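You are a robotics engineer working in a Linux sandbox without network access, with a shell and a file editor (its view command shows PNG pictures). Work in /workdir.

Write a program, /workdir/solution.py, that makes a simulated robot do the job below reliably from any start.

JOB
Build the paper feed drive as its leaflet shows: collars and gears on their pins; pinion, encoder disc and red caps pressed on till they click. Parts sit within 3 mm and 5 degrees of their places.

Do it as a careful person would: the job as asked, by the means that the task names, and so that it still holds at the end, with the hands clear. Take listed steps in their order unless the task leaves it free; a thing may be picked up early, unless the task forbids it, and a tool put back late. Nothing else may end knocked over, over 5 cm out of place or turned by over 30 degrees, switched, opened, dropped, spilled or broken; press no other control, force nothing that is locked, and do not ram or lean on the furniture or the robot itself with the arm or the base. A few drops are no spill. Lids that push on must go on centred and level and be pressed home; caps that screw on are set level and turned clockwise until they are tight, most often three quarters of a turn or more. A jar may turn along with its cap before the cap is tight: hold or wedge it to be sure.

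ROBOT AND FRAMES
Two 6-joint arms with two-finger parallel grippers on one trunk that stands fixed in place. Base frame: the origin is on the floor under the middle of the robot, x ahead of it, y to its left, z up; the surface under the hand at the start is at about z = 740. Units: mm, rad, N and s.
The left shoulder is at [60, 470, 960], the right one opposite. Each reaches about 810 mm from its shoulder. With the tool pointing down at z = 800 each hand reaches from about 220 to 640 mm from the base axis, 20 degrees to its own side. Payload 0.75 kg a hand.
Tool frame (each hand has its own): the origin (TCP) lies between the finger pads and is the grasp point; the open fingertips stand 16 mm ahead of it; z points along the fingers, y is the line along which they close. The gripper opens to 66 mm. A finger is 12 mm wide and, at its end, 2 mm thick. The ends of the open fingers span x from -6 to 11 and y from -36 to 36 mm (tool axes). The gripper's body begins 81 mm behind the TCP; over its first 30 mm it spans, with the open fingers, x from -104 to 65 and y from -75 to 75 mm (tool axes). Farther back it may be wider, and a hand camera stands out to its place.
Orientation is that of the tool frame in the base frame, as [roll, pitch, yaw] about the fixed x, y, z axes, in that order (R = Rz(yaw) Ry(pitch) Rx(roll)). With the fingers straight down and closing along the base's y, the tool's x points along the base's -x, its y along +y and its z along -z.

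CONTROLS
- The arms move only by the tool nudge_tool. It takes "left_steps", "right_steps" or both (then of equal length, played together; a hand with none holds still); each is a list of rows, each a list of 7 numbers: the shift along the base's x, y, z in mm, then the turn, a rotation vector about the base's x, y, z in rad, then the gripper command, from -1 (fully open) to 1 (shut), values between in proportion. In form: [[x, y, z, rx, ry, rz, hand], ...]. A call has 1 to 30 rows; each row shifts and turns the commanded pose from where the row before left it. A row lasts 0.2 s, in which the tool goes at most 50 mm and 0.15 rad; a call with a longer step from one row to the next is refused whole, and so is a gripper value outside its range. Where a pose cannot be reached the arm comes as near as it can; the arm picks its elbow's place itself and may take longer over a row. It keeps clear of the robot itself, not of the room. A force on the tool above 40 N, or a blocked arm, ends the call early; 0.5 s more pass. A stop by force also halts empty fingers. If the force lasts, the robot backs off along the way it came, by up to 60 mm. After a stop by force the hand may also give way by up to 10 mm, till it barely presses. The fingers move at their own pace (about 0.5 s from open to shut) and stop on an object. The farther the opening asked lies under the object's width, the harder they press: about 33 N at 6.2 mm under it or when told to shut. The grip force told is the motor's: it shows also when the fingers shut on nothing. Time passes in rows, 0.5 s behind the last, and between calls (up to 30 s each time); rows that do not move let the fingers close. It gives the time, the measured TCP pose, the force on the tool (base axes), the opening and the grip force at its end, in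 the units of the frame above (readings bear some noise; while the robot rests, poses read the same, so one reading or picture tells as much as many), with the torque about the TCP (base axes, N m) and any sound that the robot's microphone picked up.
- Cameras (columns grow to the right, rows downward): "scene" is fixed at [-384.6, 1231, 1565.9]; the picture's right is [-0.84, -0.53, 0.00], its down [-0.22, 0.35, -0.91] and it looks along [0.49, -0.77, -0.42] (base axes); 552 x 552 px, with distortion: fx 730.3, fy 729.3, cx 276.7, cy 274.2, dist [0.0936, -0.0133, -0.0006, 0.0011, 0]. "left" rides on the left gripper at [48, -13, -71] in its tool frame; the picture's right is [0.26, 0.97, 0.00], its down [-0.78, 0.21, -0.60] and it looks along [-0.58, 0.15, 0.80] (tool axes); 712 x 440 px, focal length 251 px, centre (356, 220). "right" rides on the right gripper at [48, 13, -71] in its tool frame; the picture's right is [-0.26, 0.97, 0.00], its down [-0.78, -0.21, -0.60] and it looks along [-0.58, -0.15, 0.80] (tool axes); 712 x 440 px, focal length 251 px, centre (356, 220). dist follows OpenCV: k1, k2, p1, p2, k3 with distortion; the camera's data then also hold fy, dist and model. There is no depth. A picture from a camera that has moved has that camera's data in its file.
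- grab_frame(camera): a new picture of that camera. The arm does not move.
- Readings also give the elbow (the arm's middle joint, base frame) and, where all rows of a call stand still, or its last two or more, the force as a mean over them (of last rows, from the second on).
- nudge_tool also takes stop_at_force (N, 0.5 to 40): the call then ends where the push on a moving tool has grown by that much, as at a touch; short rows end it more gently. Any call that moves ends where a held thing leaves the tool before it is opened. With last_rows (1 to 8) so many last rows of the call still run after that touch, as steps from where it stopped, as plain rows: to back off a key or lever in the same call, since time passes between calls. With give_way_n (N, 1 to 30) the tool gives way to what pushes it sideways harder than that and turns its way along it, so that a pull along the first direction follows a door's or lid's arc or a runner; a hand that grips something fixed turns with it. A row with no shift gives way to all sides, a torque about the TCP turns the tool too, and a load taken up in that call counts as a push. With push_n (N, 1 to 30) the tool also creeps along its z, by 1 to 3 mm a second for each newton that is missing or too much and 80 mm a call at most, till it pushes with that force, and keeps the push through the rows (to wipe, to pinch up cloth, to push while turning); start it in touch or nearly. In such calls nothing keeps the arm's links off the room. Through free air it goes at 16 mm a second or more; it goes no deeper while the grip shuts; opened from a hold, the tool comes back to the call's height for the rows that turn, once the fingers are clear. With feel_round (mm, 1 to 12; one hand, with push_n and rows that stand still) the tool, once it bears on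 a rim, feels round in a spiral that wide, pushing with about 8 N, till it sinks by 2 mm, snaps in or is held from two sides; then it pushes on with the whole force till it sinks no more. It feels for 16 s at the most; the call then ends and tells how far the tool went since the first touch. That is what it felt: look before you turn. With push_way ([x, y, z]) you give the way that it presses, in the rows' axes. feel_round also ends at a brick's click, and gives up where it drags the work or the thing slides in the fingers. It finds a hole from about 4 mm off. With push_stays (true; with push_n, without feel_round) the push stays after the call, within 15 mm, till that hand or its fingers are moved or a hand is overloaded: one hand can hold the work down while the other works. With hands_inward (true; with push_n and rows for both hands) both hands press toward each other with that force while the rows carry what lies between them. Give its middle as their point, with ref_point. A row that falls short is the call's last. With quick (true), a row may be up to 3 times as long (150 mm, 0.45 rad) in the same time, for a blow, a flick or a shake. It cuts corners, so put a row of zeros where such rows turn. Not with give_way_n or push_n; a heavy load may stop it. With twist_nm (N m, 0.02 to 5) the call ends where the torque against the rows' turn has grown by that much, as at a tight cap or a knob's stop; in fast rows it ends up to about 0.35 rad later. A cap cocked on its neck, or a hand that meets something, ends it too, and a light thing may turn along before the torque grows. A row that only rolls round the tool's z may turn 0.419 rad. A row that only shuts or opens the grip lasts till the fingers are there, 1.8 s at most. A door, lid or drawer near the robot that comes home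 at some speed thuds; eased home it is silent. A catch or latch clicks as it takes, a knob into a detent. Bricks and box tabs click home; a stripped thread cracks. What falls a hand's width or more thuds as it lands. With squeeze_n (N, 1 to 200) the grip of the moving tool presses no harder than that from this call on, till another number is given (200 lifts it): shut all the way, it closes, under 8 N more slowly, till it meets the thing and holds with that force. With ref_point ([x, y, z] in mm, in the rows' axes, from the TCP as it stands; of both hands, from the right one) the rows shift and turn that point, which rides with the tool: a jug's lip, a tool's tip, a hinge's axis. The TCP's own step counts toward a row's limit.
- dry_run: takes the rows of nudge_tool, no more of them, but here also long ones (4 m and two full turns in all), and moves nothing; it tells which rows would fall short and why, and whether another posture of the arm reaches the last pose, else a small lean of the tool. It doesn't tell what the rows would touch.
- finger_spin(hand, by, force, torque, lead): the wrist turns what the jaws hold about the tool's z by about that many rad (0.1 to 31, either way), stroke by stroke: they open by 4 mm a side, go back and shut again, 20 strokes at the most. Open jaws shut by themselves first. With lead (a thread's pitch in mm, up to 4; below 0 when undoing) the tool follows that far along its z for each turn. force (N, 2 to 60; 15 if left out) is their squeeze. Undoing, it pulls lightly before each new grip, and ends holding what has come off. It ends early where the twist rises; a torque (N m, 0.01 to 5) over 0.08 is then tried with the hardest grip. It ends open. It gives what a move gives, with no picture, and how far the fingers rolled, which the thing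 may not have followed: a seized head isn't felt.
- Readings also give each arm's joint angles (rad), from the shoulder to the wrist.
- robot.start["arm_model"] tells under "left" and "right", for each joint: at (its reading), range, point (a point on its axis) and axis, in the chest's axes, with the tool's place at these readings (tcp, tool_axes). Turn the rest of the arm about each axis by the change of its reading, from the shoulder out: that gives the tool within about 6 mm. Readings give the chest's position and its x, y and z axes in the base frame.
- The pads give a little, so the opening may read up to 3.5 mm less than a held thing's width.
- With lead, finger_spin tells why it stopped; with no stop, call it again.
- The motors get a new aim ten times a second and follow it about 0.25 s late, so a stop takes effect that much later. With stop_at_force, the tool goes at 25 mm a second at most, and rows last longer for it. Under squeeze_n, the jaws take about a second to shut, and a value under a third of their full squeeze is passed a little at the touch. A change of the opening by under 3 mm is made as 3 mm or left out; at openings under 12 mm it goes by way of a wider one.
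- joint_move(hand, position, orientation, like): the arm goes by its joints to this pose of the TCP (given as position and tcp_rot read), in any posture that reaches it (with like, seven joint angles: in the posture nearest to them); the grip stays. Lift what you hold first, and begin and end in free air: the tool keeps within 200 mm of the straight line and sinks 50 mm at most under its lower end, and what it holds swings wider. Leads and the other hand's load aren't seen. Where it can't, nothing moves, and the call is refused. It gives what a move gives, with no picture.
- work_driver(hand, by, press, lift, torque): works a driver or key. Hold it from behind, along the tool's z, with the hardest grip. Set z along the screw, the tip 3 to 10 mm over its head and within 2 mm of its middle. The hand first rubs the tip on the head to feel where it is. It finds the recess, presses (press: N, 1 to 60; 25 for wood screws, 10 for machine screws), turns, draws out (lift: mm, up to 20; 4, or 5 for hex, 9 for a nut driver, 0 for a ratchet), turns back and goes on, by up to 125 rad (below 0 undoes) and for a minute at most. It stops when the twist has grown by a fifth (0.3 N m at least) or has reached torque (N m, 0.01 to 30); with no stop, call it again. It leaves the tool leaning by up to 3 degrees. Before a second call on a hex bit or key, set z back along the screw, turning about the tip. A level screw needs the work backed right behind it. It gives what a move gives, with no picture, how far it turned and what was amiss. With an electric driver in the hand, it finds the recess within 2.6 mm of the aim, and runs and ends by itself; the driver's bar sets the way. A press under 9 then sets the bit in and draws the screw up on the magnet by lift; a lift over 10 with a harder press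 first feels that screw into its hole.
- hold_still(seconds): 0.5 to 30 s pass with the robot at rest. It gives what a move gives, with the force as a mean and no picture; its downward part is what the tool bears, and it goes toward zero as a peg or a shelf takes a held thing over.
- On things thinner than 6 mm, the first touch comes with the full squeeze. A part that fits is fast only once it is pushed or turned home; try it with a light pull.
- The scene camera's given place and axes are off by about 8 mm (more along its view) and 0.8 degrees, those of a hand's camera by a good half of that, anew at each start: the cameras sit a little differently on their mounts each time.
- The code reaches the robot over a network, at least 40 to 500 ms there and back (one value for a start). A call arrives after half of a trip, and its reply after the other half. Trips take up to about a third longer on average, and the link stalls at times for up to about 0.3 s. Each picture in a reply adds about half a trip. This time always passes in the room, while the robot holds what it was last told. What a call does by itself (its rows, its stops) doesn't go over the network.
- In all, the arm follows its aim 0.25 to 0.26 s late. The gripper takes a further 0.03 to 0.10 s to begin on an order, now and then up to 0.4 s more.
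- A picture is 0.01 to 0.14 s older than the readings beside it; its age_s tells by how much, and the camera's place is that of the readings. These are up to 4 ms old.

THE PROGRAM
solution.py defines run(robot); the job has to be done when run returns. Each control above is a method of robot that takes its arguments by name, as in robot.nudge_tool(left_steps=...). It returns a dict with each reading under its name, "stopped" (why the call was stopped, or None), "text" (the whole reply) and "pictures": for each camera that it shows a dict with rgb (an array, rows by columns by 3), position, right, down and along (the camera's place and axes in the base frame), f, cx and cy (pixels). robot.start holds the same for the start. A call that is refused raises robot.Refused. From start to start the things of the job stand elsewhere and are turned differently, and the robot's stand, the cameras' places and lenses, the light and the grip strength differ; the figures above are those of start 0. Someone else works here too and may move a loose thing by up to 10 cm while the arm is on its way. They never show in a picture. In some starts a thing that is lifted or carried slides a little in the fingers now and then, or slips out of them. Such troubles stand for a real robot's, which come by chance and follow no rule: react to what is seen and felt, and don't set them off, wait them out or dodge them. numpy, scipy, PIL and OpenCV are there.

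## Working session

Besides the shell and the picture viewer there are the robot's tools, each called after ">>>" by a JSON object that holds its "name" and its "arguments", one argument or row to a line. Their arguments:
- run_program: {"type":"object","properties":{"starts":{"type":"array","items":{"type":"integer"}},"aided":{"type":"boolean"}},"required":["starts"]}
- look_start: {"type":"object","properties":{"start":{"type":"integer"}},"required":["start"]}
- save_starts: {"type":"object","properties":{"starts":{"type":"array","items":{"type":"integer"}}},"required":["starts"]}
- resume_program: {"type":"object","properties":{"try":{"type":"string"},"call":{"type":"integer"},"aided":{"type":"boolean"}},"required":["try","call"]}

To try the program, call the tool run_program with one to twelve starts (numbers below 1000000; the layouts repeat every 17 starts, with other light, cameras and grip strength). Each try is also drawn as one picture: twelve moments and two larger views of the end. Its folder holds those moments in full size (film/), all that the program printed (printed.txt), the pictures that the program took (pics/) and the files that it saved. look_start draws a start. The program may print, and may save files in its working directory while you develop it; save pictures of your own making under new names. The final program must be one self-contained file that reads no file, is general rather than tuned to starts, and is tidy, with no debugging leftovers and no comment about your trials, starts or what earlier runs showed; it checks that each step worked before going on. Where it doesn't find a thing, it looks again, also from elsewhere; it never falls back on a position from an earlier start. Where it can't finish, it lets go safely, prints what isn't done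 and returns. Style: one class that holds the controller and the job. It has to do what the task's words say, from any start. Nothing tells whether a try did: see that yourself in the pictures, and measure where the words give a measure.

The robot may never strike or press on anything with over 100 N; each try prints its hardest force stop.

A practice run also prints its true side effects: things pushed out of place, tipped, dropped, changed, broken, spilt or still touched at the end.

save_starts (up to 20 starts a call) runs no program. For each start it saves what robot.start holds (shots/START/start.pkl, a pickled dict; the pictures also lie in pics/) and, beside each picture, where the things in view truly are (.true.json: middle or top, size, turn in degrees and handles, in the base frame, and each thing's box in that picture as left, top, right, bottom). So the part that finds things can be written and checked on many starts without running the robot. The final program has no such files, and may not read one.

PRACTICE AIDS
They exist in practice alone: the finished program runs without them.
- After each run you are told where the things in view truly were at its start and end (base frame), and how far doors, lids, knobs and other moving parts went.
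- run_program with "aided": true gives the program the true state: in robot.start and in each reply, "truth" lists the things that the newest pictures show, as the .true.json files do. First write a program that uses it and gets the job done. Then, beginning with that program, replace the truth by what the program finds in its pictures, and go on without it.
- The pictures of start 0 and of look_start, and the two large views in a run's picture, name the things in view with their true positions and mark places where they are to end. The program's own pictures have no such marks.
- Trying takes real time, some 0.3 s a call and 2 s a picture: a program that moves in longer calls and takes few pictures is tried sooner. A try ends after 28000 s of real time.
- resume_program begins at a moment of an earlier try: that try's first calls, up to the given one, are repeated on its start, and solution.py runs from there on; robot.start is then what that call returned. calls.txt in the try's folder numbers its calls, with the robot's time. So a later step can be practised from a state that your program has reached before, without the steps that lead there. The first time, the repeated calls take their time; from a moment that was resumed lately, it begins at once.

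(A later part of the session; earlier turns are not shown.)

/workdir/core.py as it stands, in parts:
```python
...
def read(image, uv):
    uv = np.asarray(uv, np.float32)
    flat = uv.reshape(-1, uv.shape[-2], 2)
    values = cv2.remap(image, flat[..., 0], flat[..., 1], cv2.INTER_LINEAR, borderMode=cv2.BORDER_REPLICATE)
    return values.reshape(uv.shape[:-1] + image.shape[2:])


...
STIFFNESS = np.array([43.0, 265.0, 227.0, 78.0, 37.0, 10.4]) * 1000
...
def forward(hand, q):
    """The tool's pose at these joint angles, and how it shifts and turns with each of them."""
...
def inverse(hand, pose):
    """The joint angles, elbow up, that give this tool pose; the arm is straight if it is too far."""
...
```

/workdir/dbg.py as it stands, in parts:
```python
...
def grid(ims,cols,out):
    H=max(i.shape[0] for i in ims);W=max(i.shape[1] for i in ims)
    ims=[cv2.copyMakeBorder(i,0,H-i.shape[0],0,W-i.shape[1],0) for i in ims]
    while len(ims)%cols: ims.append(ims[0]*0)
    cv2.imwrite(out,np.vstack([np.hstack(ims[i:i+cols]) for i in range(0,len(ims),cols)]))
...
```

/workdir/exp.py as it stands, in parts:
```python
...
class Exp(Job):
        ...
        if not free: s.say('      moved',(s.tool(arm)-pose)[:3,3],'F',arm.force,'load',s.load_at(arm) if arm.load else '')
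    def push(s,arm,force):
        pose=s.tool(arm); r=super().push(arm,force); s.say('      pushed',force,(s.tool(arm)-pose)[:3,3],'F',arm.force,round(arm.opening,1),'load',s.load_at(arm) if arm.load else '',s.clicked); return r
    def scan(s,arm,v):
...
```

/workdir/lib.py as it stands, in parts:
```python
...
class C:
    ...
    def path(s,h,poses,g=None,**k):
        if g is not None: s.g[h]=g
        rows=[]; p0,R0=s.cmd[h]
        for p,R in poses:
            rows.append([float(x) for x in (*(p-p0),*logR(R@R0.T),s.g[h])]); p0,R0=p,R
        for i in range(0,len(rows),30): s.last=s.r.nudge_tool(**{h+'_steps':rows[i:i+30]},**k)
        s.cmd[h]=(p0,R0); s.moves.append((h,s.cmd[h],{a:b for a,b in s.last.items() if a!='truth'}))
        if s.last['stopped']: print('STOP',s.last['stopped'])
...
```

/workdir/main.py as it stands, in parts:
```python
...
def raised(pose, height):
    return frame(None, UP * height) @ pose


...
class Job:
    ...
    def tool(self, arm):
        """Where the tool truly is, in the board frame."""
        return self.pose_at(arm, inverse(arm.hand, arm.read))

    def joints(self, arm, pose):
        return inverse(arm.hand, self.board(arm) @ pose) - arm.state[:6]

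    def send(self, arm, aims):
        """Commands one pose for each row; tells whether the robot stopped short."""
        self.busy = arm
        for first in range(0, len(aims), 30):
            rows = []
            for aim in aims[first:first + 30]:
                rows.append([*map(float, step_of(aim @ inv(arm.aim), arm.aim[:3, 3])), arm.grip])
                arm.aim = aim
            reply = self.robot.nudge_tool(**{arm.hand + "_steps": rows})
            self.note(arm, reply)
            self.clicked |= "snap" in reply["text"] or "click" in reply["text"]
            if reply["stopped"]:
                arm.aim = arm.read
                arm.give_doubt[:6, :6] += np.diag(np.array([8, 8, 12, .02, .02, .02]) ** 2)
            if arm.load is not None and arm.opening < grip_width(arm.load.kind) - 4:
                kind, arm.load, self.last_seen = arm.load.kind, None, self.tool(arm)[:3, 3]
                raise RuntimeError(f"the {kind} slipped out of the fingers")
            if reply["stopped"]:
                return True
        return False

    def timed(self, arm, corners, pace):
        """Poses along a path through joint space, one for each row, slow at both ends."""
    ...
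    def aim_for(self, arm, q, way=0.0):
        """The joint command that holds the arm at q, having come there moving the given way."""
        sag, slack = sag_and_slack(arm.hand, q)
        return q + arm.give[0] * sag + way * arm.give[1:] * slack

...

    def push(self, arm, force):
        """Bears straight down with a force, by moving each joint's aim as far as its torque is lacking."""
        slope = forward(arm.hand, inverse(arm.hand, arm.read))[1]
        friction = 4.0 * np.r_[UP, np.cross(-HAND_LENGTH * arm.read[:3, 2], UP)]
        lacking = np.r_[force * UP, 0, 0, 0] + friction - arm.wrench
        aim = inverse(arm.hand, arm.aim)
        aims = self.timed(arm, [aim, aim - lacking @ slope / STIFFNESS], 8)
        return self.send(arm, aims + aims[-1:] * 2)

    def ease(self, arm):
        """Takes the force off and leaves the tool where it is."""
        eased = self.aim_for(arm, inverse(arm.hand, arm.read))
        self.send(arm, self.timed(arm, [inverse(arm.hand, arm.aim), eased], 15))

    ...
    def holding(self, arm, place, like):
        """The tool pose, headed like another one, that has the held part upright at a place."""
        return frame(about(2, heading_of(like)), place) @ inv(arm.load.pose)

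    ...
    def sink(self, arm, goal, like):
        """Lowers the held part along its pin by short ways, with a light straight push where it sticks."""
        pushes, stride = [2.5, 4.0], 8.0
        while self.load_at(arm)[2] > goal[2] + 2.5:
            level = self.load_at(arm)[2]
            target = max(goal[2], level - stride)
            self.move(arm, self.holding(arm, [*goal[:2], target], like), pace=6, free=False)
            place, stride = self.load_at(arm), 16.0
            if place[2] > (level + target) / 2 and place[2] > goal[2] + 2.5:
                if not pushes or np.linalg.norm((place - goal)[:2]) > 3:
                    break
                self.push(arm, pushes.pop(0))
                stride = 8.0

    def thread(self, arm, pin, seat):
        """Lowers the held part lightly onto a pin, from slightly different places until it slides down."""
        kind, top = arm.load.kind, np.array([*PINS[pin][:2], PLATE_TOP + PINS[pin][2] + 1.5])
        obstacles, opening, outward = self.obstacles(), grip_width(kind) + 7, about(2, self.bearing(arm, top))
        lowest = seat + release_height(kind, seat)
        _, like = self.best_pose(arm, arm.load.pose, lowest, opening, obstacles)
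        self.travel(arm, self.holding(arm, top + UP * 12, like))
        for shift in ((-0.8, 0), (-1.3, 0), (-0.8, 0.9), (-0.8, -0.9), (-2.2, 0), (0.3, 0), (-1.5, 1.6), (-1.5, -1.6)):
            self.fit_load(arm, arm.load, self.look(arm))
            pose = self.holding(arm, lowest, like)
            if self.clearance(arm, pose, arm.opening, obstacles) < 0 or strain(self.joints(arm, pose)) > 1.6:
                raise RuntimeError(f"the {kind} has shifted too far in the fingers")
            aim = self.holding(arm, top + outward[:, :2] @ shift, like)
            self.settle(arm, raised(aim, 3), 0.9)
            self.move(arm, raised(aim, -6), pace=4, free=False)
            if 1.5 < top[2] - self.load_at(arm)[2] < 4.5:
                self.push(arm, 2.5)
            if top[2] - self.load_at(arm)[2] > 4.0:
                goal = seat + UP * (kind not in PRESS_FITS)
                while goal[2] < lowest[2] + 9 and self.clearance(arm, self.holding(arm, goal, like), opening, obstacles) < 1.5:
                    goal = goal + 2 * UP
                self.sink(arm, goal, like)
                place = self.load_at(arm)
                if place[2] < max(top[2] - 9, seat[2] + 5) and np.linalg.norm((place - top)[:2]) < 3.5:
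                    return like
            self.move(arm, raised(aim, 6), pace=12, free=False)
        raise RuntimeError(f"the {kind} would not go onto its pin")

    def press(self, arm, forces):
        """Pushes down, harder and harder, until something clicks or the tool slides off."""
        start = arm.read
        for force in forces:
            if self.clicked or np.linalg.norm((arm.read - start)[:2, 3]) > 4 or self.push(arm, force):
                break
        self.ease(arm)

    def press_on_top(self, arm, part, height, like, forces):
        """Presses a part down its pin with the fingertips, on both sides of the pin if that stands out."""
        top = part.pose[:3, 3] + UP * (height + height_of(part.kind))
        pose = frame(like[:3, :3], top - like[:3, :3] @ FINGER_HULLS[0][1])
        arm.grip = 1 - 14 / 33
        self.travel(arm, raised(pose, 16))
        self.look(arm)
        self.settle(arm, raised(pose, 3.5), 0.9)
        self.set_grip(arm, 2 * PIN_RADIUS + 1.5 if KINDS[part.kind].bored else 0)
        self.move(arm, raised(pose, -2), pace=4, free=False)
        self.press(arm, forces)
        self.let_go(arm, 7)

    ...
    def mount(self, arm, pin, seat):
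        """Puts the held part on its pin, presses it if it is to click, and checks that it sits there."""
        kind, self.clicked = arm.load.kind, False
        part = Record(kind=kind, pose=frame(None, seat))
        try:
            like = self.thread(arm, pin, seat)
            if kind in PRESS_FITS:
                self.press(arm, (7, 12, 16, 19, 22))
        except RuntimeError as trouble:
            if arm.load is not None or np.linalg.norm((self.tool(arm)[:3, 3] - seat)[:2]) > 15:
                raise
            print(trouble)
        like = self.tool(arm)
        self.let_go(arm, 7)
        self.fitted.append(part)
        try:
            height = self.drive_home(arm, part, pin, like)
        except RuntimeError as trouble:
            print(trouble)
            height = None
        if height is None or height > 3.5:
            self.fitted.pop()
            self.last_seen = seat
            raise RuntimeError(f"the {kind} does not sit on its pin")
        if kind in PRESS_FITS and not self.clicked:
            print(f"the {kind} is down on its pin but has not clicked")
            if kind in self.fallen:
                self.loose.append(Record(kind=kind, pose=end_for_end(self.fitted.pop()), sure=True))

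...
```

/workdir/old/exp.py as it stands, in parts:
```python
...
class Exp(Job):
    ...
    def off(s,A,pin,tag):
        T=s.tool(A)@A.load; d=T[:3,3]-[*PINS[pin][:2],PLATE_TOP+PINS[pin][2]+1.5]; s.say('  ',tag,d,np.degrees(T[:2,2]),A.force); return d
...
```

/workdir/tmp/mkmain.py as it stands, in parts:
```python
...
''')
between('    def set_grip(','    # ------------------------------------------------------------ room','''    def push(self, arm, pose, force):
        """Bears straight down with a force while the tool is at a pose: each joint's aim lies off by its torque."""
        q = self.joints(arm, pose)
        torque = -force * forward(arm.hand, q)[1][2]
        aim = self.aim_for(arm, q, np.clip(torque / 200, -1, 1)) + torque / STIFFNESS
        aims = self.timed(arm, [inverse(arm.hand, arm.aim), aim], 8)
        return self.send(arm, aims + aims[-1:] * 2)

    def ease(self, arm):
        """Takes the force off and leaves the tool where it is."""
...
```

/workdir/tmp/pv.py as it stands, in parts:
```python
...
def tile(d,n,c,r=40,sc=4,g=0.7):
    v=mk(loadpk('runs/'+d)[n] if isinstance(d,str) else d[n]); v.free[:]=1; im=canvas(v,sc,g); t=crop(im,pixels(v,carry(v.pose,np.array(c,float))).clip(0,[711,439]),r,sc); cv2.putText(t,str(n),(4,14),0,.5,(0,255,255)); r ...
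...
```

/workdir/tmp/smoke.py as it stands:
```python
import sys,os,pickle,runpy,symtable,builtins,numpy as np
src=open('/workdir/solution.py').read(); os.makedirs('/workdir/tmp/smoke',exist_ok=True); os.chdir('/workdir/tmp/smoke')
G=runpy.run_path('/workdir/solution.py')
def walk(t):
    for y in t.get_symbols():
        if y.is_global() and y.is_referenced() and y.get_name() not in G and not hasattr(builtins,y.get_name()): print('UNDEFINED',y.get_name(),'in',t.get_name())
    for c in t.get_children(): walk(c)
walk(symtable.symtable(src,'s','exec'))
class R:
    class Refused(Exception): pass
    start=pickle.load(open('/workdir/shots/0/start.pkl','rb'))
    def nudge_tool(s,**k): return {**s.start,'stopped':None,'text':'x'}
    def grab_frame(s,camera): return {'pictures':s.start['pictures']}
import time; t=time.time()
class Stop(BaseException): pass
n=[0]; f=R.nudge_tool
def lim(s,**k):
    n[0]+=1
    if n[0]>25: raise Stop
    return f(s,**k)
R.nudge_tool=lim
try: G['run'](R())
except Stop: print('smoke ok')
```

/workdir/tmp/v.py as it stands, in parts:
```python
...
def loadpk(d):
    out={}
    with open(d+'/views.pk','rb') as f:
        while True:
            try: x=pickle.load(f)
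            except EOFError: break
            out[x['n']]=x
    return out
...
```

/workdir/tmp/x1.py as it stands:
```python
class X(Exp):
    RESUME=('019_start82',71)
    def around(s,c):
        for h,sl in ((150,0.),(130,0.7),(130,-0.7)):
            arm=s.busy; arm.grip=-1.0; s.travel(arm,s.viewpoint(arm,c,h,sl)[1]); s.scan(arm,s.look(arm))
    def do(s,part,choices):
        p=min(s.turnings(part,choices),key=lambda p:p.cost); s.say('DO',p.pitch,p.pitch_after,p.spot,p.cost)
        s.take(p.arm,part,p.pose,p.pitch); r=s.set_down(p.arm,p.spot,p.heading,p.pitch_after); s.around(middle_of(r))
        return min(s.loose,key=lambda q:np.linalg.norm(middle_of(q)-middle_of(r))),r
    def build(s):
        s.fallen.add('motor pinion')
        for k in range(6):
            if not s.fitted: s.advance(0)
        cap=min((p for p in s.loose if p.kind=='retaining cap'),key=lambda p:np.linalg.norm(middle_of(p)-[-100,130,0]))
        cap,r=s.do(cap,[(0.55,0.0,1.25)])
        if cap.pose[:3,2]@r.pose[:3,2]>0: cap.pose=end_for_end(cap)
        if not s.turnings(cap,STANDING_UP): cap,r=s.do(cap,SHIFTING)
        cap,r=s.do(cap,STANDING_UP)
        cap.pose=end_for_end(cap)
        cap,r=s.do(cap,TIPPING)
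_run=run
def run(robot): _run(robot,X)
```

```bash
cd /workdir && grep -E "pushed|TOPPRESS|stopped|threaded|SEATED|moved" runs/019_start82/out.txt | cut -c1-150 | sed -n 10,62p
```

```text
      moved [ 0.76 -0.74 -0.1 ] F [-3.3  1.6 -2.1] load [  0.84 -10.79  10.4 ]
  threaded [0.59 1.04 0.9  0.28 0.83 2.49]
      pushed 8 [ 0.2  -0.13 -0.69] F [-1.6  0.9 10.8] 14.2 load [  0.25 -10.22   9.72] False
      pushed 13 [ 0.08 -0.04 -0.01] F [-5.2  3.2 15.8] 14.2 load [  0.15 -10.09   9.69] False
      pushed 18 [-0.01  0.16  0.  ] F [10.2 -6.6 20.5] 14.2 load [ 0.04 -9.9   9.69] False
      pushed 22 [-1.27  2.44 -2.83] F [ 9.  -7.  21.1] 14.2 load [-1.32 -7.57  6.82] False
      moved [-0.73  0.56 -2.9 ] F [12.2 -8.9 -3.7] load 
    SEATED motor pinion -0.6 False
  TOPPRESS
      moved [ 0.92 -0.89  3.36] F [ 1.7 -1.7  0.8] load 
      pushed 8 [ 0.14 -0.1  -0.1 ] F [ 9.7 -5.7 10.8] 6.6 load  False
      pushed 16 [-0.78  1.37  0.08] F [ 17.8 -12.9  16.3] 6.6 load  False
      pushed 22 [-1.08  1.87 -0.01] F [ 8.8 -8.3 23.7] 6.9 load  False
      pushed 27 [-2.64  3.86  0.06] F [-4.5  3.5 30.3] 7.6 load  False
      moved [1.16 0.12 0.83] F [ 4.1 -3.5 -1.3] load 
    SEATED motor pinion 0.4 False
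  TOPPRESS
      moved [ 1.   -0.32  2.81] F [ 3.2 -1.5  0.8] load 
      pushed 8 [-0.5   0.93 -0.11] F [ 8.6 -6.5 11. ] 6.9 load  False
      pushed 16 [-0.6   1.11  0.01] F [ 3.9 -3.1 17.3] 6.9 load  False
      pushed 22 [-0.7   1.21 -0.1 ] F [13.8 -9.3 23.9] 6.9 load  False
   | EVENT ['left_mean force: [19.78, -14.04, 26.27]', 'right_mean force: [0.2, -0.19, -0.04]', "left joints allow a turn about the tool's z of: [5.58
      pushed 27 [-0.58  0.63  0.21] F [ 14.6 -10.5  -0.5] 6.9 load  False
      moved [ 2.1  -1.76  8.69] F [ 19.4 -13.3  -3.8] load 
    SEATED motor pinion 0.6 False
  TOPPRESS
      moved [0.26 0.41 3.11] F [-6.7  5.   0.1] load 
      pushed 8 [-0.81  1.12 -0.13] F [-8.   5.1 12.9] 7.9 load  False
      pushed 16 [-0.98  1.34 -0.09] F [13.8 -9.  19.4] 7.9 load  False
      pushed 22 [-1.34  1.76  0.01] F [ 22.1 -15.8  23. ] 8.2 load  False
      pushed 27 [-1.44  1.96  0.  ] F [ 15.8 -10.9  26.6] 8.2 load  False
      pushed 31 [-2.76  3.49 -0.23] F [ 16.5 -10.8  32.1] 9.2 load  False
      moved [-1.11  0.78  0.62] F [13.5 -8.9 -3.9] load 
      moved [-0.64  0.84  2.36] F [12.5 -7.9 -1.2] load 
      moved [-0.52  0.61 -2.07] F [-6.6  4.5 -2.2] load 
      moved [ 0.58 -0.38 -0.03] F [ 0.   0.5 -1.3] load [ 0.07 -9.97 31.69]
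      moved [ 0.22  0.01 -0.85] F [-4.3  2.4 -2.6] load [  0.29 -10.04  22.84]
      moved [ 0.66 -0.13  1.02] F [-9.7  5.6 -1.4] load [  0.78 -10.21  10.75]
  threaded [0.59 1.04 0.9  0.29 0.83 2.49]
      pushed 8 [-0.25  0.52 -1.62] F [ 6.4 -4.6  9.9] 13.9 load [-0.26 -9.49  9.06] False
      pushed 13 [-0.15  0.62  0.02] F [-8.5  5.7 17.2] 13.9 load [-0.22 -9.43  9.08] False
      pushed 18 [-0.34  0.72  0.1 ] F [ 0.7 -0.8 19.3] 13.9 load [-0.43 -9.34  9.19] False
      pushed 22 [-0.53  0.92 -0.09] F [ 13.9 -10.8  22.6] 13.9 load [-0.62 -9.16  9.1 ] False
      moved [ 0.48  0.07 -1.17] F [ 6.7 -3.8 -2.1] load 
    SEATED motor pinion -0.1 False
  TOPPRESS
      moved [ 1.35 -0.93  4.03] F [-10.6   7.2   0.4] load 
      pushed 8 [ 0.53  0.32 -0.61] F [10.5 -6.9 12.6] 8.2 load  False
      pushed 16 [-1.17  0.18 -0.12] F [ 16.3 -10.2  17.6] 8.6 load  False
      pushed 22 [-1.46  0.58  0.11] F [-1.8  0.7 24.4] 8.9 load  False
      pushed 27 [-1.86  1.46  0.09] F [-0.1 -1.9 28.9] 8.9 load  False
      pushed 31 [-3.01  3.38 -0.13] F [-9.7  6.3 33.7] 9.2 load  False
      moved [ 0.44 -0.62  1.65] F [-9.6  6.9 -0.7] load 
```

```bash
cd /workdir && grep -n "self.push(\|self.press(" runs/019_start82/solution.py; sed -n '/def sink/,/def press_on_top/p' runs/019_start82/solution.py
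```

```text
1289:                self.push(arm, self.holding(arm, [*goal[:2], place[2]], like), pushes.pop(0))
1308:                self.push(arm, self.holding(arm, [*top[:2], self.load_at(arm)[2]], like), 2.5)
1324:            if self.clicked or np.hypot(*off[:2]) > 4 or self.push(arm, raised(pose, off[2]), force):
1338:        self.press(arm, pose, forces)
1360:                self.press(arm, self.holding(arm, seat, like), (8, 13, 18, 22))
    def sink(self, arm, goal, like):
        """Lowers the held part along its pin by short ways, with a light straight push where it sticks."""
        pushes, stride = [2.5, 4.0], 8.0
        while self.load_at(arm)[2] > goal[2] + 2.5:
            level = self.load_at(arm)[2]
            target = max(goal[2], level - stride)
            self.move(arm, self.holding(arm, [*goal[:2], target], like), pace=6, free=False)
            place, stride = self.load_at(arm), 16.0
            if place[2] > (level + target) / 2 and place[2] > goal[2] + 2.5:
                if not pushes or np.linalg.norm((place - goal)[:2]) > 3:
                    break
                self.push(arm, self.holding(arm, [*goal[:2], place[2]], like), pushes.pop(0))
                stride = 8.0

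    def thread(self, arm, pin, seat):
        """Lowers the held part lightly onto a pin, from slightly different places until it slides down."""
        kind, top = arm.load.kind, np.array([*PINS[pin][:2], PLATE_TOP + PINS[pin][2] + 1.5])
        obstacles, opening, outward = self.obstacles(), grip_width(kind) + 7, about(2, self.bearing(arm, top))
        lowest = seat + release_height(kind, seat)
        _, like = self.best_pose(arm, arm.load.pose, lowest, opening, obstacles)
        self.travel(arm, self.holding(arm, top + UP * 12, like))
        for shift in ((-0.8, 0), (-1.3, 0), (-0.8, 0.9), (-0.8, -0.9), (-2.2, 0), (0.3, 0), (-1.5, 1.6), (-1.5, -1.6)):
            self.fit_load(arm, arm.load, self.look(arm))
            pose = self.holding(arm, lowest, like)
            if self.clearance(arm, pose, arm.opening, obstacles) < 0 or strain(self.joints(arm, pose)) > 1.6:
                raise RuntimeError(f"the {kind} has shifted too far in the fingers")
            aim = self.holding(arm, top + outward[:, :2] @ shift, like)
            self.settle(arm, raised(aim, 3), 0.9)
            self.move(arm, raised(aim, -6), pace=4, free=False)
            if 1.5 < top[2] - self.load_at(arm)[2] < 4.5:
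                self.push(arm, self.holding(arm, [*top[:2], self.load_at(arm)[2]], like), 2.5)
            if top[2] - self.load_at(arm)[2] > 4.0:
                goal = seat + UP * (kind not in PRESS_FITS)
                while goal[2] < lowest[2] + 9 and self.clearance(arm, self.holding(arm, goal, like), opening, obstacles) < 1.5:
                    goal = goal + 2 * UP
                self.sink(arm, goal, like)
                place = self.load_at(arm)
                if place[2] < max(top[2] - 9, seat[2] + 5) and np.linalg.norm((place - top)[:2]) < 3.5:
                    return like
            self.move(arm, raised(aim, 6), pace=12, free=False)
        raise RuntimeError(f"the {kind} would not go onto its pin")

    def press(self, arm, pose, forces):
        """Pushes down at a pose, harder and harder, until something clicks or the tool slides off."""
        for force in forces:
            off = (self.tool(arm) - pose)[:3, 3]
            if self.clicked or np.hypot(*off[:2]) > 4 or self.push(arm, raised(pose, off[2]), force):
                break
        self.ease(arm)

    def press_on_top(self, arm, part, height, like, forces):
```

```bash
cd /workdir && cp main.py old/main4.py && python3 - <<'E'
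s=open('main.py').read()
a=s.index('    def push(self, arm, force):'); b=s.index('    def ease(self, arm):')
s=s[:a]+'''    def push(self, arm, pose, force):
        """Bears straight down with a force, over or under a pose: each joint's aim lies off by its torque."""
        q = self.joints(arm, raised(pose, (self.tool(arm) - pose)[2, 3]))
        torque = -force * forward(arm.hand, q)[1][2]
        aim = self.aim_for(arm, q, np.clip(torque / 200, -1, 1)) + torque / STIFFNESS
        aims = self.timed(arm, [inverse(arm.hand, arm.aim), aim], 8)
        return self.send(arm, aims + aims[-1:] * 2)

'''+s[b:]
s=s.replace("self.push(arm, pushes.pop(0))","self.push(arm, self.holding(arm, goal, like), pushes.pop(0))")
s=s.replace("self.push(arm, 2.5)","self.push(arm, self.holding(arm, top, like), 2.5)")
a=s.index('    def press(self, arm, forces):'); b=s.index('    def press_on_top(')
s=s[:a]+'''    def press(self, arm, pose, forces):
        """Pushes down at a pose, harder and harder, until something clicks or the tool slides off."""
        for force in forces:
            if self.clicked or np.linalg.norm((self.tool(arm) - pose)[:2, 3]) > 4 or self.push(arm, pose, force):
                break
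        self.ease(arm)

'''+s[b:]
s=s.replace("self.press(arm, forces)","self.press(arm, pose, forces)").replace("self.press(arm, (7, 12, 16, 19, 22))","self.press(arm, self.holding(arm, seat, like), (7, 12, 16, 19, 22))")
open('main.py','w').write(s)
e=open('exp.py').read()
e=e.replace("def push(s,arm,force):\n        pose=s.tool(arm); r=super().push(arm,force)","def push(s,arm,pose,force):\n        r=super().push(arm,pose,force)")
open('exp.py','w').write(e)
E
python3 mk.py dev tmp/x1.py && python3 tmp/smoke.py 2>&1 | tail -4
```

```text
UNDEFINED lean in top
UNDEFINED pitch in top
CRASH the motor pinion is no longer where it was
END 0.0 0
```

>>> {"name": "resume_program", "arguments": {
  "try": "019_start82",
  "call": 71,
  "aided": true
}}

```text
start 82: the program ran to its end; ended at 474 s after 181 calls; force stops 1, the hardest at 40 N; side effects: none; picture: runs/022_start82/film.png
truly, at the start (base frame, mm): white gear middle [609.0, -200.0, 755.0], turned 91.0 degrees; black gear middle [603.0, -113.0, 755.0], turned 76.0 degrees; short collar middle [476.0, 255.0, 750.0], turned 149.0 degrees; cream gear middle [525.0, 310.0, 755.0], turned 96.0 degrees; tall collar middle [551.0, 256.0, 755.0], turned -108.0 degrees; orange gear middle [538.0, -157.0, 755.0], turned -170.0 degrees; grey gear middle [612.0, 335.0, 755.0], turned -90.0 degrees; short collar middle [478.0, 104.0, 750.0], turned 49.0 degrees; green gear middle [442.0, -172.0, 755.0], turned -48.0 degrees; tall collar middle [429.0, 132.0, 755.0], turned 174.0 degrees; motor pinion middle [646.0, 397.0, 747.0], turned -40.0 degrees; encoder disc middle [431.0, 255.0, 753.0], turned -40.0 degrees; retaining cap middle [475.0, 209.0, 752.0], turned 19.0 degrees; retaining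 cap middle [430.0, 15.0, 752.0], turned -9.0 degrees; retaining cap middle [444.0, 336.0, 752.0], turned 78.0 degrees; retaining cap middle [434.0, -33.0, 752.0], turned -37.0 degrees
truly, at the end (base frame, mm): white gear middle [609.0, -200.0, 755.0], turned 92.0 degrees; black gear middle [603.0, -113.0, 755.0], turned 76.0 degrees; short collar middle [431.0, 307.0, 750.0], turned 149.0 degrees; cream gear middle [525.0, 310.0, 755.0], turned 96.0 degrees; tall collar middle [551.0, 256.0, 755.0], turned -108.0 degrees; orange gear middle [538.0, -157.0, 755.0], turned -170.0 degrees; grey gear middle [612.0, 335.0, 755.0], turned -90.0 degrees; short collar middle [478.0, 104.0, 750.0], turned 49.0 degrees; green gear middle [442.0, -172.0, 755.0], turned -48.0 degrees; tall collar middle [429.0, 132.0, 755.0], turned 174.0 degrees; motor pinion middle [574.0, 71.0, 765.0], turned 165.0 degrees; encoder disc middle [431.0, 255.0, 753.0], turned -40.0 degrees; retaining cap middle [467.0, 291.0, 752.0], turned -79.0 degrees; retaining cap middle [430.0, 15.0, 752.0], turned -9.0 degrees; retaining cap middle [444.0, 336.0, 752.0], turned 78.0 degrees; retaining cap middle [434.0, -33.0, 752.0], turned -37.0 degrees
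t=225 the motor pinion is down on its pin but has not clicked
END 473.6 1
```

```bash
cd /workdir; grep -v "  miss " runs/022_start82/out.txt | cut -c1-200
```

```text
ADVANCE call 71
PLAN t=141 motor pinion [  0.07 -10.05   9.7 ] left 0.47 [-140.08   96.73    8.99] lean 0.47 [ 0.83  0.59  1.85 -0.8   0.53 -1.57] None 0.0 
   look#27 l 126 0.85 [-1.72 -0.3  -1.23] [0.06 0.31 0.2 ]
   look#28 l 47 0.77 [-0.1  -0.05 -0.19] [0.03 0.02 0.01]
      moved [-0.23  2.1  -2.12] F [-1.   1.4 -1.9] load 
   look#29 l 32 0.64 [-0.02  0.03 -0.01] [0.01 0.01 0.05]
    held 14.2 0.81 [ 0.25  1.59 -0.02] [-0.  0.]  free 0.82 [ 0.83  1.25 -1.82] [-0.22 -5.65] at [ 4.13  0.27 11.41]
  thread motor
   look#30 l 296 0.77 [ 1.09  1.65 -0.91] [ 0.15 -0.16  0.22]
    held 14.2 0.7 [0.08 0.17 0.01] [-0.02  0.03]  free 0.63 [1.2  0.33 1.33] [ 0.05 -8.37] at [ 4.21  0.1  11.43]
      moved [ 0.31 -0.18  1.31] F [ 0.6  0.8 -0.7] load [-0.25 -9.79 33.04]
      moved [ 0.43 -0.4   0.35] F [ 2.8 -2.3 -1.7] load [  0.52 -10.44  25.39]
      moved [-0.05  0.17  1.47] F [-11.4   6.4   0. ] load [ 0.08 -9.94 11.22]
  threaded [0.59 1.04 0.91 0.28 0.83 2.5 ]
      pushed 7 [-0.67  0.7  -0.24] F [-6.4  3.9  8.3] 14.2 load [-0.72 -9.35  9.43] False
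      pushed 12 [-0.59  0.78 -0.25] F [-5.3  3.1 13.8] 14.2 load [-0.65 -9.24  9.41] False
      pushed 16 [-0.66  0.99 -0.33] F [ 16.3 -12.3  17.2] 14.2 load [-0.77 -9.09  9.35] False
      pushed 19 [-1.04  1.49 -1.13] F [-0.8  0.4 17.1] 14.2 load [-1.16 -8.59  8.54] False
      pushed 22 [-1.15  1.89 -1.65] F [ 5.3 -4.7 20.4] 14.2 load [-1.25 -8.15  8.  ] False
      moved [ 0.26 -0.13 -2.19] F [ 6.2 -4.2 -3.1] load 
   look#31 l 384 0.65 [ 0.85 -0.25  0.23] [-0.18 -0.03  0.12]
    SEATED motor pinion -0.8 False
  TOPPRESS
   look#32 l 356 0.76 [ 0.1  -0.21 -0.51] [-0.01  0.06  0.1 ]
      moved [ 1.21 -1.1   2.83] F [ 15.9 -11.8  -0.2] load 
      pushed 8 [-0.43  0.53  0.99] F [-2.4  0.4 10.2] 6.9 load  False
      pushed 16 [-0.82  1.22  0.89] F [-4.2  1.1 18. ] 6.9 load  False
      pushed 21 [-0.82  1.32  0.79] F [ 20.8 -13.8  24.8] 6.9 load  False
      pushed 25 [-1.74  2.56  0.97] F [ 1.1 -1.1 27.4] 7.6 load  False
   | EVENT ['stopped in row 3 (left hand): the force on the tool passed its limit at 40 N (the readings are from after the stop); the commanded pose is now the measured one']
      pushed 28 [-0.91  2.21  1.1 ] F [13.8 -9.7  0.4] 6.3 load  False
      moved [ 4.81 -3.85 13.66] F [14.8 -9.8 -1.9] load 
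      BIGMISS l 9 [ -4.48   1.43 -13.97] [17.25 18.17 -3.68]
   look#33 l 417 0.67 [0.19 0.02 0.25] [-0.01  0.01 -0.09]
    SEATED motor pinion -1.1 False
TROUBLE the motor pinion is down on its pin but has not clicked
ADVANCE call 118
PLAN t=225 motor pinion [  0.07 -10.05   9.7 ] left 0.49 [  0.07 -10.05  18.7 ] lean 0.4 [0.62 1.05 0.84 0.15 0.9  2.73] [-137.1   96.     0. ] 3.14 -2.0
   look#34 l 356 0.75 [-0.15  0.01  0.05] [ 0.03  0.06 -0.01]
   look#35 l 309 0.71 [ 0.14  0.16 -0.05] [ 0.   -0.04  0.  ]
      moved [-0.05 -0.66  1.1 ] F [-6.2  5.2 -1.7] load 
   look#36 l 275 0.64 [-0.61 -0.15 -0.21] [0.01 0.09 0.05]
    SLID 13.9 0.6 [ 0.47 -0.88 -0.02] [-0. -0.]  free 0.76 [-0.74 -0.6  -1.82] [-0.18 -4.57] at [4.68 0.33 8.82]
   look#37 l 384 0.56 [ 1.42 -0.85  2.06] [ 0.16 -0.31 -0.31]
    SLID 13.9 0.53 [-1.11  0.39  0.06] [0.03 0.07]  free 0.64 [-0.81  0.44 -0.32] [0.18 2.44] at [ 5.71 -0.12  8.83]
      moved [0.62 0.61 0.2 ] F [-1.4  3.  -1.2] load [-144.67   96.13   12.97]
      moved [-1.19  1.79 -1.28] F [-2.2  3.2 -1.9] load 
   look#38 l 429 0.59 [-0.17 -0.39  0.  ] [-0.11  0.06 -0.06]
    new motor pinion [-140.23   95.81    7.71] LYING [ 1.    0.07 -0.  ] True 0.78 0.69
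ADVANCE call 137
PLAN t=256 motor pinion [  0.07 -10.05   9.7 ] left 0.21 [-140.23   95.81    7.71] lean 0.38 [0.57 0.93 1.13 0.2  1.41 0.61] [-137.1   96.     0. ] -1.57 -0.36
   look#39 l 110 0.76 [-1.88 -0.35 -1.71] [0.   0.49 0.23]
   look#40 l 88 0.67 [-0.27 -0.05 -0.14] [-0.    0.04  0.  ]
      moved [-0.45 -0.62  0.14] F [-6.8  5.3 -1.9] load 
   look#41 l 77 0.64 [-0.07  0.05 -0.  ] [-0.02  0.01  0.05]
    SLID 13.9 0.64 [-0.28 -0.23  0.07] [0. 0.]  free 0.74 [ 1.25  0.15 -0.29] [0.07 3.28] at [5.07 0.3  8.7 ]
   look#42 l 383 0.6 [ 1.63 -1.22  2.86] [ 0.01 -0.4  -0.3 ]
    held 13.9 0.88 [-0.12  0.24  0.01] [0.  0.1]  free 0.93 [ 0.56  0.33 -0.03] [0.22 1.96] at [5.01 0.06 8.8 ]
      moved [ 0.88 -0.19  2.03] F [ 3.6 -5.8 -1.8] load [-139.26   95.11    2.85]
      moved [-0.35 -0.47  0.14] F [ 2.5 -2.9 -3.6] load 
   look#43 l 442 0.6 [ 0.02 -0.23 -0.05] [-0.12  0.03 -0.03]
    new motor pinion [-140.34   94.91    9.  ] up True 0.93 0.71
ADVANCE call 153
PLAN t=284 motor pinion [  0.07 -10.05   9.7 ] left 0.47 [-140.34   94.91    9.  ] lean 0.47 [ 0.83  0.59  1.85 -0.8   0.53 -1.57] None 0.0 
   look#44 l 127 0.83 [-1.55  0.04 -0.37] [0.08 0.23 0.17]
   look#45 l 47 0.69 [-0.4  -0.01 -0.18] [ 0.02  0.02 -0.19]
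      moved [-0.81 -0.21 -0.73] F [ 0.7 -1.3 -2.5] load 
   look#46 l 32 0.66 [-0.21  0.06 -0.02] [0.   0.01 0.03]
    held 14.2 0.84 [ 0.12 -0.48  0.01] [-0.  0.]  free 0.8 [-0.05 -0.45 -0.01] [0.04 1.3 ] at [ 4.01  0.12 12.83]
  thread motor
   look#47 l 294 0.76 [ 1.48  0.84 -1.34] [-0.07 -0.08  0.41]
    held 14.2 0.75 [-0.07 -0.14  0.  ] [-0.01  0.01]  free 0.67 [0.76 0.06 0.42] [ 0.05 -8.01] at [ 3.95  0.26 12.8 ]
      moved [ 0.4  -0.23  1.75] F [-10.2   7.8  -1.2] load [-0.1  -9.88 33.51]
      pushed 2.5 [-0.85  0.31 -6.78] F [-9.1  5.9  3.7] 14.2 load [-0.82 -9.75 30.91] False
      moved [ 0.2  -0.17  2.42] F [-13.4   8.3   0. ] load [  0.17 -10.27  25.34]
      moved [-0.38  0.16  0.49] F [-3.1  2.7 -0.8] load [-0.28 -9.98 10.24]
  threaded [0.59 1.03 0.92 0.29 0.82 2.48]
      pushed 7 [-0.59  0.44  0.49] F [-2.3  1.9  8.7] 14.2 load [-0.56 -9.71 10.23] False
      pushed 12 [-0.6   0.62  0.39] F [12.5 -8.8 14.1] 14.2 load [-0.6  -9.51 10.11] False
   | EVENT ['heard: snap']
      pushed 16 [-0.39  0.73 -0.61] F [ 18.5 -12.7  16.4] 14.2 load [-0.4  -9.4   9.11] True
      moved [-0.59 -0.44  0.25] F [13.2 -8.7 -3.2] load 
   look#48 l 393 0.69 [0.48 0.17 0.2 ] [-0.06 -0.    0.01]
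    SEATED motor pinion -0.2 True
DO 0.0 1.25 [-113.1  112.     0. ] 0.1222379054024154
   look#49 l 323 0.74 [-0.13 -0.01  0.26] [ 0.41 -0.1  -0.16]
    GONE short collar [-99.38 175.13   4.49]
    new short collar [-142.9   226.43    4.48] up True 0.96 0.68
   look#50 l 144 0.75 [-0.05 -0.15 -0.07] [ 0.01 -0.01 -0.06]
      moved [-0.05  0.04 -0.17] F [ 2.5 -2.1 -1.9] load 
   look#51 l 89 0.78 [ 0.18 -0.04  0.04] [-0.02 -0.02  0.  ]
    held 11.9 0.82 [-0.64  0.49 -0.01] [-0. -0.]  free 0.82 [-0.68  0.39 -0.62] [-0.03  0.07] at [ 2.82 -0.49 12.72]
   look#52 l 352 0.58 [ 0.89 -0.04  1.47] [-0.11 -0.19  0.07]
    held 11.9 0.9 [-0.21 -0.11  0.02] [ 0. -0.]  free 0.9 [-0.2  -0.08  0.24] [ 0.01 -0.18] at [ 2.65 -0.39 12.6 ]
      moved [-0.37  0.35  0.91] F [-0.1  1.4 -0.3] load [-107.75  113.      4.9 ]
      moved [-1.27  1.86 -1.87] F [-2.3  3.2 -3. ] load 
   look#53 l 407 0.59 [ 0.28 -0.14  0.05] [-0.06  0.   -0.06]
    new retaining cap [-116.45  112.95    5.99] up True 0.88 0.81
   look#54 l 255 0.78 [-2.13  0.55 -0.54] [0.27 0.24 0.14]
   look#55 l 42 0.75 [ 1.35  0.34 -0.12] [-0.03 -0.21  0.22]
   look#56 l 42 0.74 [ 0.1   0.02 -0.02] [ 0.   -0.01  0.02]
DO 1.5707963267948966 0.34 [-89.1 160.    0. ] 0.11222729732378667
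   look#57 l 368 0.59 [ 1.15 -0.32  0.63] [-0.01 -0.1  -0.05]
   look#58 l 298 0.56 [-0.01  0.1  -0.06] [-0.05 -0.01  0.01]
      moved [ 0.54 -0.88  1.56] F [-0.7 -0.6  0.1] load 
   look#59 l 279 0.64 [0.01 0.37 0.07] [ 0.08 -0.02 -0.03]
    held 11.6 0.78 [-0.01  1.44 -0.04] [-0. -0.]  free 0.83 [ 0.78  1.11 -1.74] [-0.09  1.58] at [ 5.49 -0.2  14.24]
   look#60 l 244 0.71 [-1.01 -0.08 -0.99] [ 0.19  0.16 -0.2 ]
    held 11.6 0.93 [ 0.03  0.19 -0.04] [-0.03  0.01]  free 0.91 [ 0.29  0.11 -0.64] [-0.12  0.08] at [ 5.47 -0.39 14.29]
      moved [1.3  0.33 2.57] F [-1.3  0.4  1.7] load [-89.72 159.9    2.69]
      moved [0.44 0.6  0.72] F [ 3.9 -1.9 -2.5] load 
   look#61 l 388 0.69 [ 0.07 -0.01  0.05] [-0.04 -0.02  0.14]
    new retaining cap [-90.49 159.47   6.  ] up True 1.02 0.77
   look#62 l 339 0.73 [-0.61  0.11 -0.14] [0.02 0.04 0.13]
   look#63 l 42 0.54 [ 0.94 -0.8   0.71] [-0.15 -0.23 -0.32]
   look#64 l 41 0.61 [ 0.13 -0.09  0.07] [-0.02 -0.03 -0.04]
DO 3.141592653589793 -1.9 [-105.1  208.     0. ] 0.11304942017197184
   look#65 l 319 0.71 [-0.04  1.13 -0.42] [0.18 0.07 0.23]
   look#66 l 182 0.72 [ 0.   -0.14 -0.32] [-0.06  0.01 -0.01]
      moved [ 0.11 -0.18  2.17] F [ 1.1 -2.   0.2] load 
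   look#67 l 87 0.79 [-0.11 -0.03 -0.06] [-0.02  0.01 -0.02]
    held 11.6 0.43 [-1.14 -0.33  0.  ] [-0.  0.]  free 0.43 [-0.95 -0.31 -0.05] [-0.06  1.62] at [ 3.25 -0.4  12.37]
   look#68 l 145 0.27 [0. 0. 0.] [0. 0. 0.]
    held 11.6 0.45 [ 0.12 -0.18 -0.02] [-0.01 -0.  ]  free 0.32 [ 1.2  -1.72 -7.46] [-0.29 -1.52] at [ 3.16 -0.22 12.29]
      moved [-0.49  1.26  0.78] F [-2.1  0.6 -1.7] load [-111.04  207.59    8.57]
      moved [-1.03  0.77  0.14] F [ 1.   0.7 -1. ] load 
   look#69 l 188 0.47 [ 0.93 -0.77  0.55] [-0.46 -0.16  0.33]
    new retaining cap [-108.53  208.91    5.99] up True 0.86 0.79
   look#70 l 213 0.74 [-1.78  0.52 -1.29] [0.08 0.22 0.05]
   look#71 l 48 0.7 [ 0.13 -0.11  0.07] [-0.02 -0.03 -0.03]
   look#72 l 48 0.69 [ 0.16 -0.07 -0.08] [-0.02 -0.03  0.01]
END 473.6 1
```

```bash
cd /workdir && cat tmp/v.py; cat tmp/pv.py | head -40
```

```text
import sys; sys.path.insert(0,'/workdir')
from parts import *
from dbg import *
import glob
def load(f):
    out=[]
    for d in pickle.load(open(f,'rb')):
        rgb=d['rgb'].astype(np.float32); v=Record(**d); v.rgb=rgb; v.soft=cv2.GaussianBlur(rgb,(0,0),0.6); out.append(v)
    return out
TR=pickle.load(open('/workdir/tmp/truth.pkl','rb'))
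def truth_parts(v,start):
    o=TR[start%17][0]
    return [(t['name'],np.r_[np.array(t['centre'][:2])-o[:2],t['foot_top_z'][0]-746],t['tilt']) for t in (v.truth or []) if t['name'] in KINDS]
def silhouette(v,kind,pose,shape=None):
    m=np.zeros(v.free.shape,np.uint8)
    for x,y,r,a,b in cylinders_of(kind,np.zeros(3)):
        P=np.vstack([circle([0,0,z],r,32)[:,:3] for z in (a,b)]); C=carry(v.pose@pose,P)
        if C[:,2].min()<20: return m
        cv2.fillConvexPoly(m,cv2.convexHull(np.rint(pixels(v,C)*8).astype(np.int32)),1,8,3)
    return m
def mat_colour(v):
    g=ground_grid(*MAT,6).reshape(-1,3); g=g[~on_plate(g,10)]; C=carry(v.pose,g); uv=pixels(v,C); k=in_sight(v,uv)&(C[:,2]>30)
    return np.median(read(v.soft,uv[k][None])[0],0) if k.sum()>30 else None
def loadpk(d):
    out={}
    with open(d+'/views.pk','rb') as f:
        while True:
            try: x=pickle.load(f)
            except EOFError: break
            out[x['n']]=x
    return out
def mk(x):
    from parts import sort_colours
    v=Record(**x); v.rgb=cv2.imdecode(x['png'],1).astype(np.float32); v.soft=cv2.GaussianBlur(v.rgb,(0,0),0.6); v.free=np.ones(v.rgb.shape[:2],np.uint8); mask_fingers(v,x['mount'],x['opening']); return v
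def crop(im,c,r,sc):
    c=np.rint(np.asarray(c)*sc).astype(int); r=int(r*sc); im=cv2.copyMakeBorder(im,r,r,r,r,0); return im[c[1]:c[1]+2*r,c[0]:c[0]+2*r].copy()
import sys; sys.path.insert(0,'/workdir/tmp')
from v import *
def tile(d,n,c,r=40,sc=4,g=0.7):
    v=mk(loadpk('runs/'+d)[n] if isinstance(d,str) else d[n]); v.free[:]=1; im=canvas(v,sc,g); t=crop(im,pixels(v,carry(v.pose,np.array(c,float))).clip(0,[711,439]),r,sc); cv2.putText(t,str(n),(4,14),0,.5,(0,255,255)); return t
if __name__=='__main__':
    A=loadpk('runs/019_start82'); B=loadpk('runs/017_start1')
    ims=[tile(A,n,[70.2,317.7,1.7]) for n in (15,16,17,18)]+[tile(A,n,[-137.7,96.5,8]) for n in (21,22,26,28)]+[tile(A,31,[0,-10,20]),tile(B,13,[-149,203.6,14]),tile(B,14,[-149,203.6,14]),tile(B,17,[0,-10,20])]
    grid(ims,4,'tmp/a.png')
```

```bash
cd /workdir && cat > tmp/c1.py <<'E'
import sys; sys.path.insert(0,'/workdir/tmp')
from pv import *
A=loadpk('runs/022_start82')
ims=[tile(A,n,[-116,113,6],r=30,sc=4) for n in range(53,60)]+[tile(A,n,[-90,159.5,6],r=30,sc=4) for n in range(60,68)]+[tile(A,n,[-108.5,209,6],r=30,sc=4) for n in range(68,73)]
grid(ims,5,'tmp/a.png')
for n in (53,54,55,61,62,69,70,72):
    print(n,[(t['centre'],t.get('tilt')) for t in A[n]['truth'] if t['name']=='retaining cap'])
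E
python3 tmp/c1.py
```

```text
53 [([459.0, 193.0, 752.0], 90), ([430.0, 15.0, 752.0], 0), ([444.0, 336.0, 752.0], 0), ([434.0, -33.0, 752.0], 0)]
54 [([459.0, 193.0, 752.0], 90), ([430.0, 15.0, 752.0], 0), ([444.0, 336.0, 752.0], 0), ([434.0, -33.0, 752.0], 0)]
55 [([459.0, 193.0, 752.0], 90), ([430.0, 15.0, 752.0], 0), ([444.0, 336.0, 752.0], 0), ([434.0, -33.0, 752.0], 0)]
61 [([484.0, 239.0, 752.0], 0), ([430.0, 15.0, 752.0], 0), ([444.0, 336.0, 752.0], 0), ([434.0, -33.0, 752.0], 0)]
62 [([484.0, 239.0, 752.0], 0), ([430.0, 15.0, 752.0], 0), ([444.0, 336.0, 752.0], 0), ([434.0, -33.0, 752.0], 0)]
69 [([467.0, 291.0, 752.0], 88), ([430.0, 15.0, 752.0], 0), ([444.0, 336.0, 752.0], 0), ([434.0, -33.0, 752.0], 0)]
70 [([467.0, 291.0, 752.0], 88), ([430.0, 15.0, 752.0], 0), ([444.0, 336.0, 752.0], 0), ([434.0, -33.0, 752.0], 0)]
72 [([467.0, 291.0, 752.0], 88), ([430.0, 15.0, 752.0], 0), ([444.0, 336.0, 752.0], 0), ([434.0, -33.0, 752.0], 0)]
```

View /workdir/tmp/a.png

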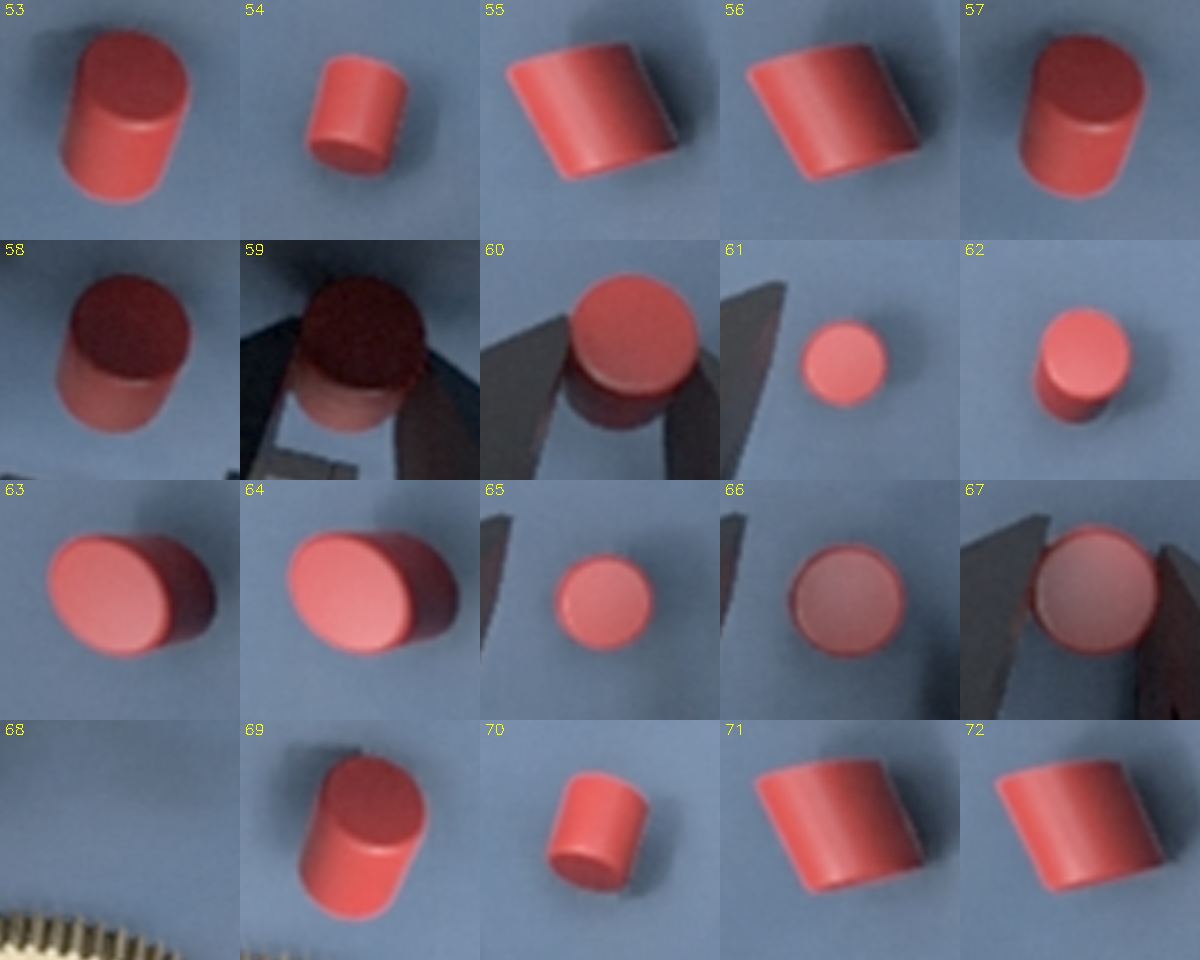

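```bash
cd /workdir && python3 - <<'E'
s=open('main.py').read()
s=s.replace('''                raise RuntimeError(f"the {kind} slipped out of the fingers")''','''                self.fallen.add(kind)
                raise RuntimeError(f"the {kind} slipped out of the fingers")''')
open('main.py','w').write(s)
E
python3 mk.py dev && python3 tmp/smoke.py 2>&1 | tail -4
```

```text
UNDEFINED lean in top
UNDEFINED pitch in top
t=0 the plate was not found
smoke ok
```

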